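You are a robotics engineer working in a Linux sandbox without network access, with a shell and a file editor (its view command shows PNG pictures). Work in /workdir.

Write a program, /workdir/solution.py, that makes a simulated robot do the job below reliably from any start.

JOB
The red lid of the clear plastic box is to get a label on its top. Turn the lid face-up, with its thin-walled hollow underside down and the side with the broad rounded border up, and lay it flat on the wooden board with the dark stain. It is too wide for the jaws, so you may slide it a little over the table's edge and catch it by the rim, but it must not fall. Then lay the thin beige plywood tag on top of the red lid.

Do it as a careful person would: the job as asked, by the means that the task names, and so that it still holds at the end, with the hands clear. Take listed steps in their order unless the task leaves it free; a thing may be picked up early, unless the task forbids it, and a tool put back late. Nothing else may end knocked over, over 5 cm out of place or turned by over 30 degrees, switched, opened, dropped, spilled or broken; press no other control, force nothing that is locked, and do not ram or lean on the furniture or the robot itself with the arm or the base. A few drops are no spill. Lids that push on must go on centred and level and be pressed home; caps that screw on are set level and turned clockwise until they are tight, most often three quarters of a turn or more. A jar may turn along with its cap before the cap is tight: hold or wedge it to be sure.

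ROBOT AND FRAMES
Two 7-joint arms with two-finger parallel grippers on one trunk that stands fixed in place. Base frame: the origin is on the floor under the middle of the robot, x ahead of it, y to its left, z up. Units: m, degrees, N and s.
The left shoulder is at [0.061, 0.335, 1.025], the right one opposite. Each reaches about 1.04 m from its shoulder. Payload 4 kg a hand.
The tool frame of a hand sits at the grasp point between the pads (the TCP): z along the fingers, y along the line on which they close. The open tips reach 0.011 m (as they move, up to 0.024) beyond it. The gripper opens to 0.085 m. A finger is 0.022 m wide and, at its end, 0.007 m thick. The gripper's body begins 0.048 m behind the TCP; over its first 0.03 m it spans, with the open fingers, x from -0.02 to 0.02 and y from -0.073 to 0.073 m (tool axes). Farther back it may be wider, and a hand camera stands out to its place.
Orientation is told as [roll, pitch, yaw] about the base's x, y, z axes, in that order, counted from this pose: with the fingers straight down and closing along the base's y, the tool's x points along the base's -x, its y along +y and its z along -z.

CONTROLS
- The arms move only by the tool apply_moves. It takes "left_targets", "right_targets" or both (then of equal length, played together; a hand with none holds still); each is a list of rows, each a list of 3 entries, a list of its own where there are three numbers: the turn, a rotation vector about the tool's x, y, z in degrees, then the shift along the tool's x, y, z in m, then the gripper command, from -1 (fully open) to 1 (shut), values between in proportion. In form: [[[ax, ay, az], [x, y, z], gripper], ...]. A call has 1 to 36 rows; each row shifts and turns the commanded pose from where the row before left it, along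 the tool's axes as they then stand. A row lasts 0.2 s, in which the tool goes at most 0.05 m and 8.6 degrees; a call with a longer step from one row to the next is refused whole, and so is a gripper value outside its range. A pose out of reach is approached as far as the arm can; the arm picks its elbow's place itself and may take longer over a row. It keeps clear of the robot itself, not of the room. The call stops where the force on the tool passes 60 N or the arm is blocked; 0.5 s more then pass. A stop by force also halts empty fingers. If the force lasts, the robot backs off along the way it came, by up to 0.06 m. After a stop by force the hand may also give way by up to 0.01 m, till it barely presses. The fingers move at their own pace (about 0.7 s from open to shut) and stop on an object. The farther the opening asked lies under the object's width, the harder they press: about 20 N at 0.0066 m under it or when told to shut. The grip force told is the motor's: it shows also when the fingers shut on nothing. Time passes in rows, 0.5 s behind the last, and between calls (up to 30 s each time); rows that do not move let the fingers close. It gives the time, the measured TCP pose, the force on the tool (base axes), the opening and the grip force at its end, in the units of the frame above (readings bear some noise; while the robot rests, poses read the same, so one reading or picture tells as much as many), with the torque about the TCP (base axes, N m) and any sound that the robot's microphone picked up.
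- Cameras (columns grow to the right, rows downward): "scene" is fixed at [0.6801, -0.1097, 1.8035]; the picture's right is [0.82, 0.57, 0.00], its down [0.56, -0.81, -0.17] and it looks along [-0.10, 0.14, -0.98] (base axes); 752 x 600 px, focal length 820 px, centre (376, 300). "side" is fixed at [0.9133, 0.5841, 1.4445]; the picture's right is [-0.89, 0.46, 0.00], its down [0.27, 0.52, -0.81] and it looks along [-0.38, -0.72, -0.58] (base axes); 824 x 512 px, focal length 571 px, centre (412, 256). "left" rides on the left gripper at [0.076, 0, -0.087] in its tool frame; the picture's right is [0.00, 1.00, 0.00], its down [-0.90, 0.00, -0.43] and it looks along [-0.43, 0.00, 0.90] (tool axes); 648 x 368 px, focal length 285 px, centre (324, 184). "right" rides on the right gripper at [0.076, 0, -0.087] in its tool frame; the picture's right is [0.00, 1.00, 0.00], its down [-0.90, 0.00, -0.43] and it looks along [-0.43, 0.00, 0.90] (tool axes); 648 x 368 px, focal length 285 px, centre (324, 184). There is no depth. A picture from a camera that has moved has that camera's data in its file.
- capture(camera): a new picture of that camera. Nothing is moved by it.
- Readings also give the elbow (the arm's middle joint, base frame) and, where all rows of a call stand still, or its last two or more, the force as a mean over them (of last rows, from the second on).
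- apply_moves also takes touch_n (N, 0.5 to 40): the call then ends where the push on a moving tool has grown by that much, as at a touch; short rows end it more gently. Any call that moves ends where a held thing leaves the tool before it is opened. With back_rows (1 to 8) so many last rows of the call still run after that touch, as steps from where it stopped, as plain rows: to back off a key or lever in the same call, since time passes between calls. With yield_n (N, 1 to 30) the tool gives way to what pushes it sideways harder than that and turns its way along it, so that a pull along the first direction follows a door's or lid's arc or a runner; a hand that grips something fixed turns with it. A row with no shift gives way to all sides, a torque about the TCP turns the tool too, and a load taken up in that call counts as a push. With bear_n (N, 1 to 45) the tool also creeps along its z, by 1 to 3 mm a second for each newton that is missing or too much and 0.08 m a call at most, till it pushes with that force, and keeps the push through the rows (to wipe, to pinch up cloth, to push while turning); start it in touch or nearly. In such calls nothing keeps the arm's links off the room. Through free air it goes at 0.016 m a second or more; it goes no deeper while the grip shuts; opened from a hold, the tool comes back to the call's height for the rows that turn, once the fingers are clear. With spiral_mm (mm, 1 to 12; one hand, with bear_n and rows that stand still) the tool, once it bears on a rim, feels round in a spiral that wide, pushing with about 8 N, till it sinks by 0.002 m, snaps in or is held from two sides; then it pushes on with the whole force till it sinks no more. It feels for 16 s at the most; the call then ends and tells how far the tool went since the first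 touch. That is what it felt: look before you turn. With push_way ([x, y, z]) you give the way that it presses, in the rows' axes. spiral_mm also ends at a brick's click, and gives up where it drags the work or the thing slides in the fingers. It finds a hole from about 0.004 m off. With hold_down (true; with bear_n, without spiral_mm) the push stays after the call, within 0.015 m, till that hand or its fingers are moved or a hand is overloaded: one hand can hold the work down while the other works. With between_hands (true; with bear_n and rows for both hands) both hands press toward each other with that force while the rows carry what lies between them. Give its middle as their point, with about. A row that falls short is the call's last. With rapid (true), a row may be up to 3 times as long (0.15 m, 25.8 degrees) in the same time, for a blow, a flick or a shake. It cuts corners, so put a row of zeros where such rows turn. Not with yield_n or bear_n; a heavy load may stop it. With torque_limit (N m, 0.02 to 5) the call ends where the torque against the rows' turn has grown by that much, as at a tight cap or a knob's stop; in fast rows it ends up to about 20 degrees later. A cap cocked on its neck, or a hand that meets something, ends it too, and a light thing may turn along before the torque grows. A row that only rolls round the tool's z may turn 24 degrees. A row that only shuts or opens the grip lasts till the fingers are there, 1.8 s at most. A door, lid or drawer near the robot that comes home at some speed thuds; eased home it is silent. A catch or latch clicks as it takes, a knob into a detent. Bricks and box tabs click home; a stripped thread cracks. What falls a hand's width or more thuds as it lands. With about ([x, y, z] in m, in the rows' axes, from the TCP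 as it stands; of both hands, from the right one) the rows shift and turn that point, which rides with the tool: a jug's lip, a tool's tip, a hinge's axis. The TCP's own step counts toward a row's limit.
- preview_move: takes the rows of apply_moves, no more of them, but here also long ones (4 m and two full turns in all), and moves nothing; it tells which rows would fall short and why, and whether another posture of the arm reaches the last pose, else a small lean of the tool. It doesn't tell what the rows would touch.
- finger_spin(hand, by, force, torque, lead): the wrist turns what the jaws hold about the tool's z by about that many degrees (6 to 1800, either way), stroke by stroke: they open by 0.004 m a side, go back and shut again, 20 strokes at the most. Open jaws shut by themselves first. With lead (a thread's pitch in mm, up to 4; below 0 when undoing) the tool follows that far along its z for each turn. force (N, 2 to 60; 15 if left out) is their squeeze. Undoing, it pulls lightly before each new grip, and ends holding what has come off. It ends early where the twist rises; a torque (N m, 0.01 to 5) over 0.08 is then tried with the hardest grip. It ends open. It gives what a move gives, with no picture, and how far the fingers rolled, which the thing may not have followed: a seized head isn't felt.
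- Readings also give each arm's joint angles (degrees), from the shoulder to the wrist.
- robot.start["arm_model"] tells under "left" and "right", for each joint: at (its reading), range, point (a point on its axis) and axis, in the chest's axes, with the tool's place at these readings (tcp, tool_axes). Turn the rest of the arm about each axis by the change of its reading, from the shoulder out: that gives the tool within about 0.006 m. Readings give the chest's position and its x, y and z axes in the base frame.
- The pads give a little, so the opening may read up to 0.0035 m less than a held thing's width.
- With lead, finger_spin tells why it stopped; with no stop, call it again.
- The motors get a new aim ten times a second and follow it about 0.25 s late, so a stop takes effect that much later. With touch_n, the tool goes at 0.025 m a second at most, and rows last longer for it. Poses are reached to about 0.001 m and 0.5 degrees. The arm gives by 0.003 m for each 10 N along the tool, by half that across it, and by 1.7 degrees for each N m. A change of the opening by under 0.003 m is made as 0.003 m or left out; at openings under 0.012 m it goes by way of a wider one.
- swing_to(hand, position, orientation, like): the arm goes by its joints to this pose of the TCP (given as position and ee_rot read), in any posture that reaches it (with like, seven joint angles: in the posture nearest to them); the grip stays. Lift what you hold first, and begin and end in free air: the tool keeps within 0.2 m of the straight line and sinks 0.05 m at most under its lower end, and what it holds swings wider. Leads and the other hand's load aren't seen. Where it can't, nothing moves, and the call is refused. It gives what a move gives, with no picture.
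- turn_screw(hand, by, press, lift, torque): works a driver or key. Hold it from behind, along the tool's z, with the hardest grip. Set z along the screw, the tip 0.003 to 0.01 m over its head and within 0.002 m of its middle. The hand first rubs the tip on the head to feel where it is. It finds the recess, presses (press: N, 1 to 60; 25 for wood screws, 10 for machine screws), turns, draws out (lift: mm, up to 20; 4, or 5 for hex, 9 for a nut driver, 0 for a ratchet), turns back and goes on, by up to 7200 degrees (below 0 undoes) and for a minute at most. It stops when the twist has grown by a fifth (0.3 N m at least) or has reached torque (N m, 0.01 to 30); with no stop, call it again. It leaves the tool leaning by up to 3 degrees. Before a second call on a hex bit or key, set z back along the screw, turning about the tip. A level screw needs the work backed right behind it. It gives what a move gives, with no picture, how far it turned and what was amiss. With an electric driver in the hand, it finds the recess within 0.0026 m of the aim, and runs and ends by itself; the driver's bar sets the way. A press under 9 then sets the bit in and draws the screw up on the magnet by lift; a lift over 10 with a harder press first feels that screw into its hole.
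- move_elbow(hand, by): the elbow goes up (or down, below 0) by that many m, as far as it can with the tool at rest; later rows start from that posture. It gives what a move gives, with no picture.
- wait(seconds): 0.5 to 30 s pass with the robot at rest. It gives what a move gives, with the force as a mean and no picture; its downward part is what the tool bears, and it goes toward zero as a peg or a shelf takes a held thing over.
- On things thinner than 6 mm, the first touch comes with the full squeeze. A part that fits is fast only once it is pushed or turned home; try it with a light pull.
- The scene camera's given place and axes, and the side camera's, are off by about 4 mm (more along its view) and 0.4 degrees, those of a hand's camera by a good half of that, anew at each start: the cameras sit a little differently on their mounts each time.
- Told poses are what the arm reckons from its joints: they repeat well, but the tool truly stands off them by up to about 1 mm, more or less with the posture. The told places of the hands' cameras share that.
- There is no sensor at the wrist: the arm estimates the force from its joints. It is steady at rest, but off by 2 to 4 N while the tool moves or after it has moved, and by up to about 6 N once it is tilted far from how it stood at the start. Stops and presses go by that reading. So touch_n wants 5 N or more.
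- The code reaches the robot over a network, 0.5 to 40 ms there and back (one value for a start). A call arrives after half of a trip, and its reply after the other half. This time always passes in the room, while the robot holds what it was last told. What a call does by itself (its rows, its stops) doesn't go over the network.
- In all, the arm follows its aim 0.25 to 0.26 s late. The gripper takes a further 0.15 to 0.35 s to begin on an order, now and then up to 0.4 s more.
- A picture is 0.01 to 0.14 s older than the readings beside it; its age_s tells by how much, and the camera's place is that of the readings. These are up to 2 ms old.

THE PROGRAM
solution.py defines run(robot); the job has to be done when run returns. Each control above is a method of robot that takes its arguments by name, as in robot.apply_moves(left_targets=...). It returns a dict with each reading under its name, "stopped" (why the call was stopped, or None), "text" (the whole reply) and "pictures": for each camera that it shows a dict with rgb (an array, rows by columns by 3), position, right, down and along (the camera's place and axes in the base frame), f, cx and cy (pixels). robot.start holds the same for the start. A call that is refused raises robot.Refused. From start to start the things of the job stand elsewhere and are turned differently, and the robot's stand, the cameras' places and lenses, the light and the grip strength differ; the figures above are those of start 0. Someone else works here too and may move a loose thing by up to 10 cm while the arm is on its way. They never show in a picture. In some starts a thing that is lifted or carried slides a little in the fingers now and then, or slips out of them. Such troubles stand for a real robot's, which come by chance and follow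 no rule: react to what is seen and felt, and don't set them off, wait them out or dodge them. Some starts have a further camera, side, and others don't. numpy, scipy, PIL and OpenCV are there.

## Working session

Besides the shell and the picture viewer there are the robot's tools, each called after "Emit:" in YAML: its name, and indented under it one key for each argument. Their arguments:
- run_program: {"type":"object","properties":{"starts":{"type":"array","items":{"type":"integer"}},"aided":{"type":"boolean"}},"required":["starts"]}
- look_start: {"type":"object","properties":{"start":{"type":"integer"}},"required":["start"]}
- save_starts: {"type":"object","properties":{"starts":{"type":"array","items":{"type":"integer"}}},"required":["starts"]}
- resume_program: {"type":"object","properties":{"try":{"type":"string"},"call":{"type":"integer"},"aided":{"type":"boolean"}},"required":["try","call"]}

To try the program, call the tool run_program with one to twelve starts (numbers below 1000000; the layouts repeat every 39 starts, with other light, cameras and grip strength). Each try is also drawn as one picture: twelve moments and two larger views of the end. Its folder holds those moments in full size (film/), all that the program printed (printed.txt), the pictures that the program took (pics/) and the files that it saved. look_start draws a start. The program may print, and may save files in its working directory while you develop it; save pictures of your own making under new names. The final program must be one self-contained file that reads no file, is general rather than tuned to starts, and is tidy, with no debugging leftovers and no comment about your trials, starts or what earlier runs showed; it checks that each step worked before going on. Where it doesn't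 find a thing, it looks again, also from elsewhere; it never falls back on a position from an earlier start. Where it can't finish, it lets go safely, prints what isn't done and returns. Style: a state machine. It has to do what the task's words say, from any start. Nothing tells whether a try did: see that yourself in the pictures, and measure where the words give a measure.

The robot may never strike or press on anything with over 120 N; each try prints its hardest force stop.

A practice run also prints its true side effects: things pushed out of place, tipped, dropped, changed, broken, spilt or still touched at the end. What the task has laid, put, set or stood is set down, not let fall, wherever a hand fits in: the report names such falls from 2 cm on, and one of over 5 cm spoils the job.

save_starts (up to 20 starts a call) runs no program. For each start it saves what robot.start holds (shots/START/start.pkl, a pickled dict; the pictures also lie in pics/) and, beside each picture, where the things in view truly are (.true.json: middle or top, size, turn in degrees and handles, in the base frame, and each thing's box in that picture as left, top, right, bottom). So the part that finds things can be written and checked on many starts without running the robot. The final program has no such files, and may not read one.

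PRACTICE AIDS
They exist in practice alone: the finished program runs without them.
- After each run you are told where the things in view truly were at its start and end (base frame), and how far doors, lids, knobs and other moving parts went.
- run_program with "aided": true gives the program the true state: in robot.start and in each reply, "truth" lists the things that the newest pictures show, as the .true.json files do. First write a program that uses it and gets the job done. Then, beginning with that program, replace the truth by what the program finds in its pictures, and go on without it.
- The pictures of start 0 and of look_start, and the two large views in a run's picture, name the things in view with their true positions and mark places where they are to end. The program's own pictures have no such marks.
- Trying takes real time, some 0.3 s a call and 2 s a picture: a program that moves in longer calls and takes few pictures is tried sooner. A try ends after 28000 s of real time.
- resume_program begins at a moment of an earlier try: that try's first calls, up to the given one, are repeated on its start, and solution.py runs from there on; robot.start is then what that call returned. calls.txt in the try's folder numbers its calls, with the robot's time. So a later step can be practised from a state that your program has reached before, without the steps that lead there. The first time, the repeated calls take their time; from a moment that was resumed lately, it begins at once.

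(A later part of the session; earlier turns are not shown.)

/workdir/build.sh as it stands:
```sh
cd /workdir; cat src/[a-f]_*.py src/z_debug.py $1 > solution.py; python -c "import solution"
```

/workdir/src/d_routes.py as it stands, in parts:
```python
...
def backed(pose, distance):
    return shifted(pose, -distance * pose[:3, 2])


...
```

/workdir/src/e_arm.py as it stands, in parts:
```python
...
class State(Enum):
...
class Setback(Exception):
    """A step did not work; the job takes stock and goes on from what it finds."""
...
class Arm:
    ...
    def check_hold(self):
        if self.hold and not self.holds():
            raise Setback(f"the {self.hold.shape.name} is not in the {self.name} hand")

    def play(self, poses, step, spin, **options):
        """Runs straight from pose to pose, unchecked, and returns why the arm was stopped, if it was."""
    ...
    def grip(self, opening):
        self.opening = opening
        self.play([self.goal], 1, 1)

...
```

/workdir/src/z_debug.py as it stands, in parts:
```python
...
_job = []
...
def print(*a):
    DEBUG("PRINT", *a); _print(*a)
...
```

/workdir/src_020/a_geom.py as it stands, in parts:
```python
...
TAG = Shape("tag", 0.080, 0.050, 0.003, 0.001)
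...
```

Emit:
run_program:
  starts: [69,71,72,73,74,75,76,45,53,64,65,77]
  aided: true

```text
start 69: the program ran to its end; ended at 108 s after 65 calls; force stops 0; side effects: none; picture: runs/025_start69/film.png
truly, at the start (base frame, m): lid middle [0.703, -0.1, 0.768], turned -92.0 degrees; brown wooden board middle [0.531, 0.2, 0.767], turned 34.0 degrees; plywood tag middle [0.682, 0.092, 0.761], turned 168.0 degrees
truly, at the end (base frame, m): lid middle [0.531, 0.202, 0.782], turned -117.0 degrees; brown wooden board middle [0.531, 0.2, 0.767], turned 34.0 degrees; plywood tag middle [0.527, 0.197, 0.788], turned -117.0 degrees; lidded box middle [0.517, -0.411, 0.79], turned -77.0 degrees; lid middle [0.81, -0.1, 0.927], turned -90.0 degrees
truly, parts that move: block pair turns from 0 (shut) to 16 (open) degrees: 0.1 at the start, 0.1 to 0.1 on the way, 0.1 at the end; block pair turns from 0 (shut) to 16 (open) degrees: 0.1 at the start, 0.1 to 0.1 on the way, 0.1 at the end; right table drawer slides from 0 (shut) to 300 (open) mm: 0 at the start, 0 to 0 on the way, 0 at the end; block pair turns from 0 (shut) to 16 (open) degrees: 0.1 at the start, 0.1 to 0.1 on the way, 0.1 at the end; block pair turns from 0 (shut) to 16 (open) degrees: 0 at the start, 0 to 0 on the way, 0 at the end; block pair turns from 0 (shut) to 16 (open) degrees: 0.1 at the start, 0.1 to 0.1 on the way, 0.1 at the end; block pair turns from 0 (shut) to 16 (open) degrees: 0 at the start, 0 to 0 on the way, 0 at the end; block pair turns from 0 (shut) to 16 (open) degrees: 0 at the start, 0 to 0 on the way, 0 at the end
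Done: the lid lies face-up on the board and the tag lies on the lid.

start 71: the program ran to its end; ended at 117 s after 69 calls; force stops 0; side effects: none; picture: runs/025_start71/film.png
truly, at the start (base frame, m): lid middle [0.804, -0.15, 0.777], turned -90.0 degrees; brown wooden board middle [0.711, -0.109, 0.767], turned -38.0 degrees; plywood tag middle [0.799, 0.029, 0.761], turned -22.0 degrees
truly, at the end (base frame, m): lid middle [0.714, -0.108, 0.782], turned -63.0 degrees; brown wooden board middle [0.711, -0.109, 0.767], turned -38.0 degrees; plywood tag middle [0.715, -0.11, 0.788], turned -63.0 degrees; lidded box middle [0.699, -0.446, 0.79], turned 18.0 degrees
truly, parts that move: block pair turns from 0 (shut) to 16 (open) degrees: 0 at the start, 0 to 0 on the way, 0 at the end; block pair turns from 0 (shut) to 16 (open) degrees: 0 at the start, 0 to 0 on the way, 0 at the end; left table drawer slides from 0 (shut) to 300 (open) mm: 0 at the start, 0 to 0 on the way, 0 at the end; block pair turns from 0 (shut) to 16 (open) degrees: -0 at the start, -0 to -0 on the way, -0 at the end; block pair turns from 0 (shut) to 16 (open) degrees: 0 at the start, 0 to 0 on the way, 0 at the end; block pair turns from 0 (shut) to 16 (open) degrees: -0 at the start, -0 to -0 on the way, -0 at the end; block pair turns from 0 (shut) to 16 (open) degrees: 0 at the start, 0 to 0 on the way, 0 at the end; block pair turns from 0 (shut) to 16 (open) degrees: -0 at the start, -0 to -0 on the way, -0 at the end
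Done: the lid lies face-up on the board and the tag lies on the lid.

start 72: the program ran to its end; ended at 147 s after 79 calls; force stops 0; side effects: none; picture: runs/025_start72/film.png
truly, at the start (base frame, m): lid middle [0.753, -0.099, 0.768], turned -92.0 degrees; brown wooden board middle [0.568, -0.019, 0.767], turned 46.0 degrees; plywood tag middle [0.863, 0.022, 0.761], turned 57.0 degrees
truly, at the end (base frame, m): lid middle [0.567, -0.022, 0.782], turned -105.0 degrees; brown wooden board middle [0.568, -0.019, 0.767], turned 46.0 degrees; plywood tag middle [0.566, -0.023, 0.788], turned 74.0 degrees; lidded box middle [0.647, -0.555, 0.79], turned -99.0 degrees
truly, parts that move: block pair turns from 0 (shut) to 16 (open) degrees: 0 at the start, 0 to 0 on the way, 0 at the end; block pair turns from 0 (shut) to 16 (open) degrees: 0 at the start, 0 to 0 on the way, 0 at the end; block pair turns from 0 (shut) to 16 (open) degrees: -0 at the start, -0 to -0 on the way, -0 at the end; block pair turns from 0 (shut) to 16 (open) degrees: 0 at the start, 0 to 0 on the way, 0 at the end; left table drawer slides from 0 (shut) to 300 (open) mm: 0 at the start, 0 to 0 on the way, 0 at the end; block pair turns from 0 (shut) to 16 (open) degrees: -0 at the start, -0 to -0 on the way, -0 at the end; block pair turns from 0 (shut) to 16 (open) degrees: 0 at the start, 0 to 0 on the way, 0 at the end; block pair turns from 0 (shut) to 16 (open) degrees: -0 at the start, -0 to -0 on the way, -0 at the end
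Done: the lid lies face-up on the board and the tag lies on the lid.

start 73: the program ran to its end; ended at 115 s after 65 calls; force stops 0; side effects: none; picture: runs/025_start73/film.png
truly, at the start (base frame, m): lid middle [0.804, -0.101, 0.77], turned -91.0 degrees; brown wooden board middle [0.587, 0.231, 0.767], turned -115.0 degrees; plywood tag middle [0.835, 0.016, 0.761], turned -146.0 degrees
truly, at the end (base frame, m): lid middle [0.586, 0.233, 0.782], turned -91.0 degrees; brown wooden board middle [0.587, 0.231, 0.767], turned -115.0 degrees; plywood tag middle [0.588, 0.232, 0.788], turned -91.0 degrees; lidded box middle [0.665, -0.311, 0.79], turned 32.0 degrees
truly, parts that move: block pair turns from 0 (shut) to 16 (open) degrees: 0 at the start, 0 to 0 on the way, 0 at the end; block pair turns from 0 (shut) to 16 (open) degrees: 0 at the start, 0 to 0 on the way, 0 at the end; left table drawer slides from 0 (shut) to 300 (open) mm: 0 at the start, 0 to 0 on the way, 0 at the end; block pair turns from 0 (shut) to 16 (open) degrees: 0 at the start, 0 to 0 on the way, 0 at the end; block pair turns from 0 (shut) to 16 (open) degrees: -0 at the start, -0 to -0 on the way, -0 at the end; block pair turns from 0 (shut) to 16 (open) degrees: -0 at the start, -0 to -0 on the way, -0 at the end; block pair turns from 0 (shut) to 16 (open) degrees: 0 at the start, 0 to 0 on the way, 0 at the end; block pair turns from 0 (shut) to 16 (open) degrees: -0 at the start, -0 to -0 on the way, -0 at the end
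Done: the lid lies face-up on the board and the tag lies on the lid.

start 74: the program ran to its end; ended at 111 s after 64 calls; force stops 0; side effects: none; picture: runs/025_start74/film.png
truly, at the start (base frame, m): lid middle [0.753, -0.099, 0.768], turned -92.0 degrees; brown wooden board middle [0.493, -0.16, 0.767], turned 15.0 degrees; plywood tag middle [0.791, 0.059, 0.761], turned -34.0 degrees
truly, at the end (base frame, m): lid middle [0.49, -0.161, 0.782], turned -125.0 degrees; brown wooden board middle [0.493, -0.16, 0.767], turned 15.0 degrees; plywood tag middle [0.49, -0.162, 0.788], turned -125.0 degrees; lidded box middle [0.571, -0.492, 0.79], turned -142.0 degrees
truly, parts that move: block pair turns from 0 (shut) to 16 (open) degrees: -0 at the start, -0 to -0 on the way, -0 at the end; block pair turns from 0 (shut) to 16 (open) degrees: -0 at the start, -0 to -0 on the way, -0 at the end; block pair turns from 0 (shut) to 16 (open) degrees: -0 at the start, -0 to -0 on the way, -0 at the end; block pair turns from 0 (shut) to 16 (open) degrees: -0 at the start, -0 to -0 on the way, -0 at the end; left table drawer slides from 0 (shut) to 300 (open) mm: 0 at the start, 0 to 0 on the way, 0 at the end; block pair turns from 0 (shut) to 16 (open) degrees: 0 at the start, 0 to 0 on the way, 0 at the end; block pair turns from 0 (shut) to 16 (open) degrees: -0 at the start, -0 to -0 on the way, -0 at the end; block pair turns from 0 (shut) to 16 (open) degrees: -0 at the start, -0 to -0 on the way, -0 at the end
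Done: the lid lies face-up on the board and the tag lies on the lid.

start 75: the program ran to its end; ended at 145 s after 79 calls; force stops 0; side effects: none; picture: runs/025_start75/film.png
truly, at the start (base frame, m): lid middle [0.703, -0.15, 0.768], turned -92.0 degrees; brown wooden board middle [0.536, 0.116, 0.767], turned 119.0 degrees; plywood tag middle [0.832, -0.03, 0.761], turned -145.0 degrees
truly, at the end (base frame, m): lid middle [0.537, 0.121, 0.782], turned -89.0 degrees; brown wooden board middle [0.536, 0.116, 0.767], turned 119.0 degrees; plywood tag middle [0.537, 0.121, 0.788], turned -89.0 degrees; lidded box middle [0.559, -0.532, 0.79], turned 126.0 degrees; lid middle [0.81, -0.15, 0.927], turned -90.0 degrees
truly, parts that move: right table drawer slides from 0 (shut) to 300 (open) mm: 0 at the start, 0 to 0 on the way, 0 at the end; block pair turns from 0 (shut) to 16 (open) degrees: 0.1 at the start, 0.1 to 0.1 on the way, 0.1 at the end; block pair turns from 0 (shut) to 16 (open) degrees: 0.1 at the start, 0.1 to 0.1 on the way, 0.1 at the end; block pair turns from 0 (shut) to 16 (open) degrees: 0.1 at the start, 0.1 to 0.1 on the way, 0.1 at the end; block pair turns from 0 (shut) to 16 (open) degrees: 0.1 at the start, 0.1 to 0.1 on the way, 0.1 at the end; block pair turns from 0 (shut) to 16 (open) degrees: 0 at the start, 0 to 0 on the way, 0 at the end; block pair turns from 0 (shut) to 16 (open) degrees: 0 at the start, 0 to 0 on the way, 0 at the end; block pair turns from 0 (shut) to 16 (open) degrees: 0.1 at the start, 0.1 to 0.1 on the way, 0.1 at the end
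Done: the lid lies face-up on the board and the tag lies on the lid.

start 76: the program ran to its end; ended at 111 s after 65 calls; force stops 0; side effects: none; picture: runs/025_start76/film.png
truly, at the start (base frame, m): lid middle [0.709, -0.05, 0.77], turned -90.0 degrees; brown wooden board middle [0.439, 0.172, 0.767], turned -163.0 degrees; plywood tag middle [0.663, -0.041, 0.761], turned -81.0 degrees; lid middle [0.81, -0.05, 0.927], turned -90.0 degrees; lidded box middle [0.636, -0.329, 0.79], turned 40.0 degrees
truly, at the end (base frame, m): lid middle [0.445, 0.165, 0.782], turned -111.0 degrees; brown wooden board middle [0.439, 0.172, 0.767], turned -163.0 degrees; plywood tag middle [0.445, 0.164, 0.788], turned -110.0 degrees; lid middle [0.81, -0.05, 0.927], turned -90.0 degrees; cut length of line middle [0.713, 0.263, 0.76]; lidded box middle [0.636, -0.329, 0.79], turned 40.0 degrees
truly, parts that move: block pair turns from 0 (shut) to 16 (open) degrees: 0 at the start, 0 to 0 on the way, 0 at the end; block pair turns from 0 (shut) to 16 (open) degrees: 0 at the start, 0 to 0 on the way, 0 at the end; block pair turns from 0 (shut) to 16 (open) degrees: 0 at the start, 0 to 0 on the way, 0 at the end; block pair turns from 0 (shut) to 16 (open) degrees: -0 at the start, -0 to -0 on the way, -0 at the end; block pair turns from 0 (shut) to 16 (open) degrees: 0 at the start, 0 to 0 on the way, 0 at the end; block pair turns from 0 (shut) to 16 (open) degrees: -0 at the start, -0 to -0 on the way, -0 at the end; block pair turns from 0 (shut) to 16 (open) degrees: -0 at the start, -0 to -0 on the way, -0 at the end; block pair turns from 0 (shut) to 16 (open) degrees: 0.1 at the start, 0.1 to 0.1 on the way, 0.1 at the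 end
Done: the lid lies face-up on the board and the tag lies on the lid.

start 45: the program ran to its end; ended at 170 s after 94 calls; force stops 0; side effects: none; picture: runs/025_start45/film.png
truly, at the start (base frame, m): lid middle [0.803, -0.099, 0.768], turned -92.0 degrees; brown wooden board middle [0.64, -0.114, 0.767], turned -25.0 degrees; plywood tag middle [0.938, 0.019, 0.761], turned 68.0 degrees
truly, at the end (base frame, m): lid middle [0.644, -0.114, 0.782], turned -49.0 degrees; brown wooden board middle [0.64, -0.114, 0.767], turned -25.0 degrees; plywood tag middle [0.644, -0.114, 0.788], turned 130.0 degrees; lidded box middle [0.663, -0.48, 0.79], turned 108.0 degrees
truly, parts that move: left table drawer slides from 0 (shut) to 300 (open) mm: 0 at the start, 0 to 0 on the way, 0 at the end; block pair turns from 0 (shut) to 16 (open) degrees: 0 at the start, 0 to 0 on the way, 0 at the end; block pair turns from 0 (shut) to 16 (open) degrees: 0 at the start, 0 to 0 on the way, 0 at the end; block pair turns from 0 (shut) to 16 (open) degrees: -0 at the start, -0 to -0 on the way, -0 at the end; block pair turns from 0 (shut) to 16 (open) degrees: 0 at the start, 0 to 0 on the way, 0 at the end; block pair turns from 0 (shut) to 16 (open) degrees: 0.1 at the start, 0.1 to 0.1 on the way, 0.1 at the end; block pair turns from 0 (shut) to 16 (open) degrees: 0.1 at the start, 0.1 to 0.1 on the way, 0.1 at the end; block pair turns from 0 (shut) to 16 (open) degrees: 0.1 at the start, 0.1 to 0.1 on the way, 0.1 at the end
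Done: the lid lies face-up on the board and the tag lies on the lid.

start 53: the program ran to its end; ended at 116 s after 68 calls; force stops 0; side effects: none; picture: runs/025_start53/film.png
truly, at the start (base frame, m): lid middle [0.812, -0.152, 0.8], turned -91.0 degrees; brown wooden board middle [0.571, 0.022, 0.767], turned 70.0 degrees; plywood tag middle [0.808, 0.047, 0.761], turned -62.0 degrees
truly, at the end (base frame, m): lid middle [0.572, 0.017, 0.782], turned -84.0 degrees; brown wooden board middle [0.571, 0.022, 0.767], turned 70.0 degrees; plywood tag middle [0.572, 0.017, 0.788], turned -85.0 degrees; lidded box middle [0.703, -0.165, 0.79], turned 25.0 degrees
truly, parts that move: left table drawer slides from 0 (shut) to 300 (open) mm: 0 at the start, 0 to 0 on the way, 0 at the end; block pair turns from 0 (shut) to 16 (open) degrees: 0 at the start, 0 to 0 on the way, 0 at the end; block pair turns from 0 (shut) to 16 (open) degrees: 0 at the start, 0 to 0 on the way, 0 at the end; block pair turns from 0 (shut) to 16 (open) degrees: -0 at the start, -0 to -0 on the way, -0 at the end; block pair turns from 0 (shut) to 16 (open) degrees: 0.1 at the start, 0.1 to 0.1 on the way, 0.1 at the end; block pair turns from 0 (shut) to 16 (open) degrees: 0.1 at the start, 0.1 to 0.1 on the way, 0.1 at the end; block pair turns from 0 (shut) to 16 (open) degrees: 0.1 at the start, 0.1 to 0.1 on the way, 0.1 at the end; block pair turns from 0 (shut) to 16 (open) degrees: 0.1 at the start, 0.1 to 0.1 on the way, 0.1 at the end
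Done: the lid lies face-up on the board and the tag lies on the lid.

start 64: the program ran to its end; ended at 114 s after 65 calls; force stops 0; side effects: none; picture: runs/025_start64/film.png
truly, at the start (base frame, m): lid middle [0.753, -0.05, 0.778], turned -70.0 degrees; brown wooden board middle [0.689, -0.098, 0.767], turned -146.0 degrees; plywood tag middle [0.799, 0.13, 0.761], turned -5.0 degrees; lidded box middle [0.62, -0.298, 0.79], turned -68.0 degrees
truly, at the end (base frame, m): lid middle [0.683, -0.094, 0.782], turned -81.0 degrees; brown wooden board middle [0.689, -0.098, 0.767], turned -146.0 degrees; plywood tag middle [0.681, -0.096, 0.788], turned -80.0 degrees; lidded box middle [0.62, -0.298, 0.79], turned -68.0 degrees
truly, parts that move: right table drawer slides from 0 (shut) to 300 (open) mm: 0 at the start, 0 to 0 on the way, 0 at the end; block pair turns from 0 (shut) to 16 (open) degrees: 0.1 at the start, 0.1 to 0.1 on the way, 0.1 at the end; block pair turns from 0 (shut) to 16 (open) degrees: 0.1 at the start, 0.1 to 0.1 on the way, 0.1 at the end; block pair turns from 0 (shut) to 16 (open) degrees: 0 at the start, 0 to 0 on the way, 0 at the end; block pair turns from 0 (shut) to 16 (open) degrees: 0.1 at the start, 0.1 to 0.1 on the way, 0.1 at the end; block pair turns from 0 (shut) to 16 (open) degrees: 0 at the start, 0 to 0 on the way, 0 at the end; block pair turns from 0 (shut) to 16 (open) degrees: -1.5 at the start, -1.5 to -1.5 on the way, -1.5 at the end; block pair turns from 0 (shut) to 16 (open) degrees: 0.1 at the start, 0.1 to 0.1 on the way, 0.1 at the end
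Done: the lid lies face-up on the board and the tag lies on the lid.

start 65: the program ran to its end; ended at 202 s after 111 calls; force stops 0; side effects: none; picture: runs/025_start65/film.png
truly, at the start (base frame, m): lid middle [0.753, -0.1, 0.768], turned -92.0 degrees; brown wooden board middle [0.614, 0.094, 0.767], turned 169.0 degrees; plywood tag middle [0.933, 0.011, 0.761], turned -83.0 degrees; lidded box middle [0.507, -0.184, 0.79], turned 49.0 degrees
truly, at the end (base frame, m): lid middle [0.613, 0.091, 0.782], turned -36.0 degrees; brown wooden board middle [0.614, 0.094, 0.767], turned 169.0 degrees; plywood tag middle [0.615, 0.09, 0.788], turned -37.0 degrees; lidded box middle [0.507, -0.184, 0.79], turned 49.0 degrees; lid middle [0.86, -0.1, 0.927], turned -90.0 degrees
truly, parts that move: block pair turns from 0 (shut) to 16 (open) degrees: 0 at the start, 0 to 0 on the way, 0 at the end; block pair turns from 0 (shut) to 16 (open) degrees: 0 at the start, 0 to 0 on the way, 0 at the end; block pair turns from 0 (shut) to 16 (open) degrees: -0 at the start, -0 to -0 on the way, -0 at the end; block pair turns from 0 (shut) to 16 (open) degrees: 0 at the start, 0 to 0 on the way, 0 at the end; left table drawer slides from 0 (shut) to 300 (open) mm: 0 at the start, 0 to 0 on the way, 0 at the end; block pair turns from 0 (shut) to 16 (open) degrees: -0 at the start, -0 to -0 on the way, -0 at the end; block pair turns from 0 (shut) to 16 (open) degrees: 0 at the start, 0 to 0 on the way, 0 at the end; block pair turns from 0 (shut) to 16 (open) degrees: -0 at the start, -0 to -0 on the way, -0 at the end
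Done: the lid lies face-up on the board and the tag lies on the lid.

start 77: the program ran to its end; ended at 168 s after 93 calls; force stops 0; side effects: none; picture: runs/025_start77/film.png
truly, at the start (base frame, m): lid middle [0.753, -0.05, 0.768], turned -92.0 degrees; brown wooden board middle [0.556, 0.275, 0.767], turned -165.0 degrees; plywood tag middle [0.904, 0.067, 0.761], turned 174.0 degrees; lidded box middle [0.616, -0.189, 0.79], turned -42.0 degrees
truly, at the end (base frame, m): lid middle [0.562, 0.276, 0.782], turned -138.0 degrees; brown wooden board middle [0.556, 0.275, 0.767], turned -165.0 degrees; plywood tag middle [0.563, 0.273, 0.788], turned 43.0 degrees; lidded box middle [0.616, -0.189, 0.79], turned -42.0 degrees
truly, parts that move: right table drawer slides from 0 (shut) to 300 (open) mm: 0 at the start, 0 to 0 on the way, 0 at the end; block pair turns from 0 (shut) to 16 (open) degrees: 0.1 at the start, 0.1 to 0.1 on the way, 0.1 at the end; block pair turns from 0 (shut) to 16 (open) degrees: 0.1 at the start, 0.1 to 0.1 on the way, 0.1 at the end; block pair turns from 0 (shut) to 16 (open) degrees: 0 at the start, 0 to 0 on the way, 0 at the end; block pair turns from 0 (shut) to 16 (open) degrees: 0.1 at the start, 0.1 to 0.1 on the way, 0.1 at the end; block pair turns from 0 (shut) to 16 (open) degrees: 0 at the start, 0 to 0 on the way, 0 at the end; block pair turns from 0 (shut) to 16 (open) degrees: -1.5 at the start, -1.5 to -1.5 on the way, -1.5 at the end; block pair turns from 0 (shut) to 16 (open) degrees: 0.1 at the start, 0.1 to 0.1 on the way, 0.1 at the end
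Done: the lid lies face-up on the board and the tag lies on the lid.
```

```bash
cd /workdir; for d in runs/02[235]_start*; do echo "$(basename $d) $(grep ' hold ' $d/log.txt | sed 's/.*\] (\([0-9.e-]*\),\([0-9.]*\)).*/\1,\2/; s/.*hold None.*/NONE/' | awk -F, '{if($1=="NONE")printf "NONE "; else printf "%.0f/%.0f ",$1*1000,$2}') | $(grep 'take ' $d/log.txt | awk '{printf "%s:%s ",$4,$5}') | $(grep 'STATE' $d/log.txt | awk '{printf "%s", substr($3,1,2)}')"; done; cat runs/02[235]_start*/log.txt | grep locate | awk '{print $3,$4}' | sort | uniq -c; python - <<'EOF'
import glob,re,collections
best=collections.defaultdict(list)
for f in glob.glob('/workdir/runs/02[235]_start*/log.txt'):
    for l in open(f):
        if ' locate ' in l:
            p=l.split(); pairs=[tuple(map(float,x)) for x in re.findall(r'\(([\d.e-]+),([\d.e-]+)\)',l)]
            if pairs: b=max(pairs,key=sum); best[p[2],p[3]].append((b,f.split('/')[3],p[0]))
for k,v in best.items():
    v.sort(key=lambda x:sum(x[0])); print(k,len(v),[x for x in v if x[0][0]>0.3][:5])
EOF
```

```text
022_start42 1/1 2/1 0/0  | 0.0032:26.8 0.0166:31.8 0.0499:24.4  | SUPIHATUSESUPILASU
022_start43 1/1 8/0 3/0  | 0.0029:19.3 0.0167:23 0.05:18.5  | SUPIHATUSESUPILASU
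022_start44 1/2 6/0 2/0  | 0.0028:18 0.0168:21.9 0.05:22.4  | SUPIHATUSESUPILASU
022_start46 2/0 8/0 2/0  | 0.0029:19.2 0.0163:23.5 0.0499:18.4  | SUPIHATUSESUPIRESUPILASU
022_start47 1/1 5/1 0/0  | 0.0032:17.1 0.0168:21.6 0.05:21.4  | SUPIHATUSESUPILASU
022_start48 3/1 3/0 1/0  | 0.0028:35.5 0.0168:41.2 0.05:32.2  | SUPIHATUSESUPILASU
022_start49 6/1 3/0 1/0  | 0.0027:24.2 0.0167:28.8 0.0502:28.2  | SUPIHATUSESUPILASU
022_start50 1/1 1/1 2/0  | 0.0028:18.8 0.0168:23.8  | SUPIHATUSESUPIDRSUPIDRRESUPIDRRESUPIDRRESUPIDRRESUPIDRRESUPIDRRESUPIDRRESUPIDRRESUPIDRRESUPIDRRESUPIDR
022_start51 2/4 3/0 2/0  | 0.0029:36.9 0.0166:42 0.0499:25.3  | SUPIHATUSESUPILASU
022_start52 1/2 3/0 4/0  | 0.0027:30.4 0.0167:34.7  | SUPIHATUSESURESURESURESURESURESURESURESURESURESURESU
022_start54 3/3 4/0 0/0  | 0.0032:27.6 0.0167:33.3 0.0432:0 0.05:19.5  | SUPIHATUSESUPIRESUPILASU
022_start55 4/1 4/1 2/0  | 0.0029:26.6 0.0167:31.6 0.0431:0.5 0.0499:25.1  | SUPIHATUSESUPIRESUPILASU
023_start50 3/1 1/0 2/0  | 0.0028:19 0.0168:24.2 0.05:18.2  | SUPIHATUSESUPIDRSUPIDRSUPILASU
023_start52 1/1 2/0 1/0  | 0.0027:30 0.0163:35.4 0.05:27.1  | SUPIHATUSESUPILASU
023_start56 3/1 1/0 1/0  | 0.0028:35.4 0.0164:41 0.05:31.9  | SUPIHATUSESUPILASU
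023_start57 2/2 5/0 1/0  | 0.0027:38.9 0.0168:43.7 0.05:42.9  | SUPIHATUSESUPILASU
023_start58 2/1 1/0 2/0  | 0.0027:20.1 0.0168:25 0.05:24.3  | SUPIHATUSESUPIDRSUPILASU
023_start59 4/4 2/1 3/0  | 0.0027:29.8 0.0173:34.8 0.05:21.1  | SUPIHATUSESUPILASU
023_start60 3/1 3/0 1/0  | 0.0027:37.7 0.0167:42.3 0.05:25.6  | SUPIHATUSESUPILASU
023_start62 2/5 6/1 2/1  | 0.0028:18.3 0.0168:22.5 0.05:22.1  | SUPIHATUSESUPILASU
023_start63 5/0 9/0 9/0  | 0.0029:33.8 0.0167:39.2 0.05:23.1  | SUPIHATUSESUPILASU
023_start66 3/1 4/0 2/0  | 0.0027:26.8 0.0164:32 0.05:25.4  | SUPIHATUSESUPILASU
023_start67 3/2 9/1 6/1  | 0.0032:17.3 0.0168:22.2 0.05:21.3  | SUPIRESUPIHATUSESUPILASU
023_start68 3/4 4/1 1/0  | 0.0028:25 0.0168:29.5 0.05:17.8  | SUPIHATUSESUPILASU
025_start45 6/1 5/1 2/0  | 0.0029:25.8 0.0167:30.7 0.05:18.6  | SUPIHATUSESUPIDRSUPIDRSUPILASU
025_start53 5/7 1/1 2/0  | 0.0031:28.4 0.0168:34.2 0.0499:33.3  | SUPIHATUSESUPILASU
025_start64 5/3 6/1 1/0  | 0.0031:26.1 0.0168:31.3 0.0499:30.3  | SUPIHATUSESUPILASU
025_start65 3/2 2/0 1/0  | 0.0027:20.7 0.0165:25.5 0.0119:25.5 0.05:24.5  | SUPIHATUSESUSHSUPIDRSUPIDRSUPILASU
025_start69 2/1 4/1 3/1  | 0.0029:20.5 0.0169:24.9 0.0499:19.4  | SUPIHATUSESUPILASU
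025_start71 6/5 6/0 3/0  | 0.0032:31.9 0.0168:36.3 0.05:21.2  | SUPIHATUSESUPILASU
025_start72 3/3 6/1 1/1  | 0.0027:18 0.0168:22.7 0.05:22.4  | SUPIHATUSESUPIDRSUPILASU
025_start73 1/2 1/0 2/0  | 0.0031:21.9 0.0171:27.1 0.0501:25.6  | SUPIHATUSESUPILASU
025_start74 6/2 7/0 8/0  | 0.0027:30 0.0172:34.7 0.0499:21.3  | SUPIHATUSESUPILASU
025_start75 2/0 4/0 4/0  | 0.0029:38.4 0.0163:44.3 0.0499:25.6  | SUPIHATUSESUPIDRSUPILASU
025_start76 4/2 2/1 2/1  | 0.0028:24.7 0.0168:29.9 0.0501:29.3  | SUPIHATUSESUPILASU
025_start77 2/0 1/0 4/0  | 0.0029:35.5 0.0166:39.5 0.05:31.6  | SUPIHATUSESUPIDRSUPIDRSUPILASU
    132 board False
    166 board True
    132 box False
    132 lid False
    164 lid True
     60 tag False
    143 tag True
('box', 'False') 132 [((0.32, 0.27), '022_start50', '74.2'), ((0.32, 0.27), '023_start50', '75.2'), ((0.36, 0.28), '023_start68', '78.0'), ((0.36, 0.33), '023_start68', '0.0'), ((0.43, 0.3), '023_start50', '159.9')]
('board', 'False') 132 [((0.45, 0.35), '025_start77', '104.7'), ((0.46, 0.36), '025_start77', '82.5'), ((0.48, 0.41), '023_start62', '109.0'), ((0.51, 0.4), '023_start62', '75.2'), ((0.5, 0.42), '023_start66', '78.4')]
('lid', 'False') 132 [((0.71, 0.8), '025_start53', '0.0'), ((0.76, 0.9), '025_start76', '0.0'), ((0.88, 0.8), '023_start62', '75.2'), ((0.81, 0.87), '025_start74', '76.3'), ((0.82, 0.87), '025_start74', '110.9')]
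('lid', 'True') 164 [((0.7, 0.55), '023_start62', '95.1'), ((0.63, 0.66), '025_start45', '153.5'), ((0.7, 0.6), '022_start51', '106.6'), ((0.69, 0.62), '025_start53', '20.4'), ((0.75, 0.57), '025_start74', '96.9')]
('board', 'True') 166 [((0.83, 0.22), '025_start76', '110.7'), ((0.87, 0.22), '025_start76', '74.0'), ((0.83, 0.27), '025_start74', '76.3'), ((0.88, 0.27), '025_start74', '110.9'), ((0.86, 0.3), '022_start46', '49.6')]
('tag', 'True') 143 [((0.42, 0.03), '025_start74', '76.3'), ((0.34, 0.11), '023_start52', '86.5'), ((0.31, 0.16), '022_start55', '108.9'), ((0.39, 0.39), '023_start62', '75.2'), ((0.79, 0.11), '023_start58', '109.1')]
('tag', 'False') 60 [((0.95, 1.0), '022_start51', '81.8'), ((0.95, 1.0), '025_start65', '165.6'), ((0.98, 1.0), '023_start50', '105.9'), ((0.99, 1.0), '023_start59', '78.8'), ((0.99, 1.0), '023_start50', '75.2')]
```

```bash
cd /workdir; cat > dev/x_slip.py <<'EOF'

_CASES = {(0.508,0.165):"A",(0.596,0.243):"B",(0.54,0.065):"C",(0.633,0.154):"D",(0.509,0.247):"E",(0.58,0.099):"F",
          (0.492,-0.07):"G",(0.615,0.195):"H",(0.482,0.045):"I",(0.564,0.269):"J",(0.567,0.077):"K",(0.531,0.2):"L"}
_S = {"state": None, "n": 0, "case": None}
def _case(job):
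    if _S["case"] is None:
        t = job.robot.start["truth"]; t = t["things"] if isinstance(t, dict) else t
        b = [x["centre"] for x in t if x["name"].startswith("brown wooden board")][0]
        _S["case"] = min(_CASES.items(), key=lambda kv: math.hypot(kv[0][0]-b[0], kv[0][1]-b[1]))[1]
        print("TEST CASE", _S["case"])
    return _S["case"]
_D = DEBUG
def DEBUG(*a):
    if a[0] == "STATE": _S["state"] = a[1]; _case(_job[0])
    _D(*a)
_move = Arm.move
def _drop(arm):
    _S["n"] += 1
    o = arm.opening; arm.grip(0.085 if arm.hold.shape is TAG else 0.06)
    if arm.hold.resume is State.TURN_LID:
        _move0 = arm.hold; arm.hold = None; arm.play([backed(arm.goal, 0.02)], 0.02, 8); arm.hold = _move0
    arm.grip(o); _D("DROPPED"); arm.check_hold()
def _m(self, *poses, **k):
    c, st = _S["case"], _S["state"]
    if self.hold and not _S["n"]:
        if c == "B" and st == "PINCH_LID" and len(poses) == 2:
            _move(self, poses[0], **k); _drop(self)
        if c == "H" and st == "LAY_TAG":
            mid = self.goal.copy(); mid[:3, 3] = (mid[:3, 3] + poses[-1][:3, 3]) / 2
            _move(self, mid, **k); _drop(self)
        if c == "D" and st == "TURN_LID": _drop(self)
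    _move(self, *poses, **k)
    if self.hold and not _S["n"]:
        if (c, st) in (("A", "PINCH_LID"), ("E", "TURN_LID"), ("F", "SET_LID_DOWN"), ("G", "PICK_TAG"), ("I", "LAY_TAG")) or \
           (c == "C" and st == "PINCH_LID" and len(poses) == 2):
            _drop(self)
Arm.move = _m
def _fail(name, case):
    f = getattr(Job, name)
    def g(self):
        if _S["case"] == case and _S["n"] < 3:
            _S["n"] += 1; raise Setback("forced")
        return f(self)
    setattr(Job, name, g)
_fail("hand_over", "J"); _fail("set_lid_down", "K"); _fail("lay_tag", "L")
EOF
sh build.sh dev/x_slip.py
```

```text
(no output)
```

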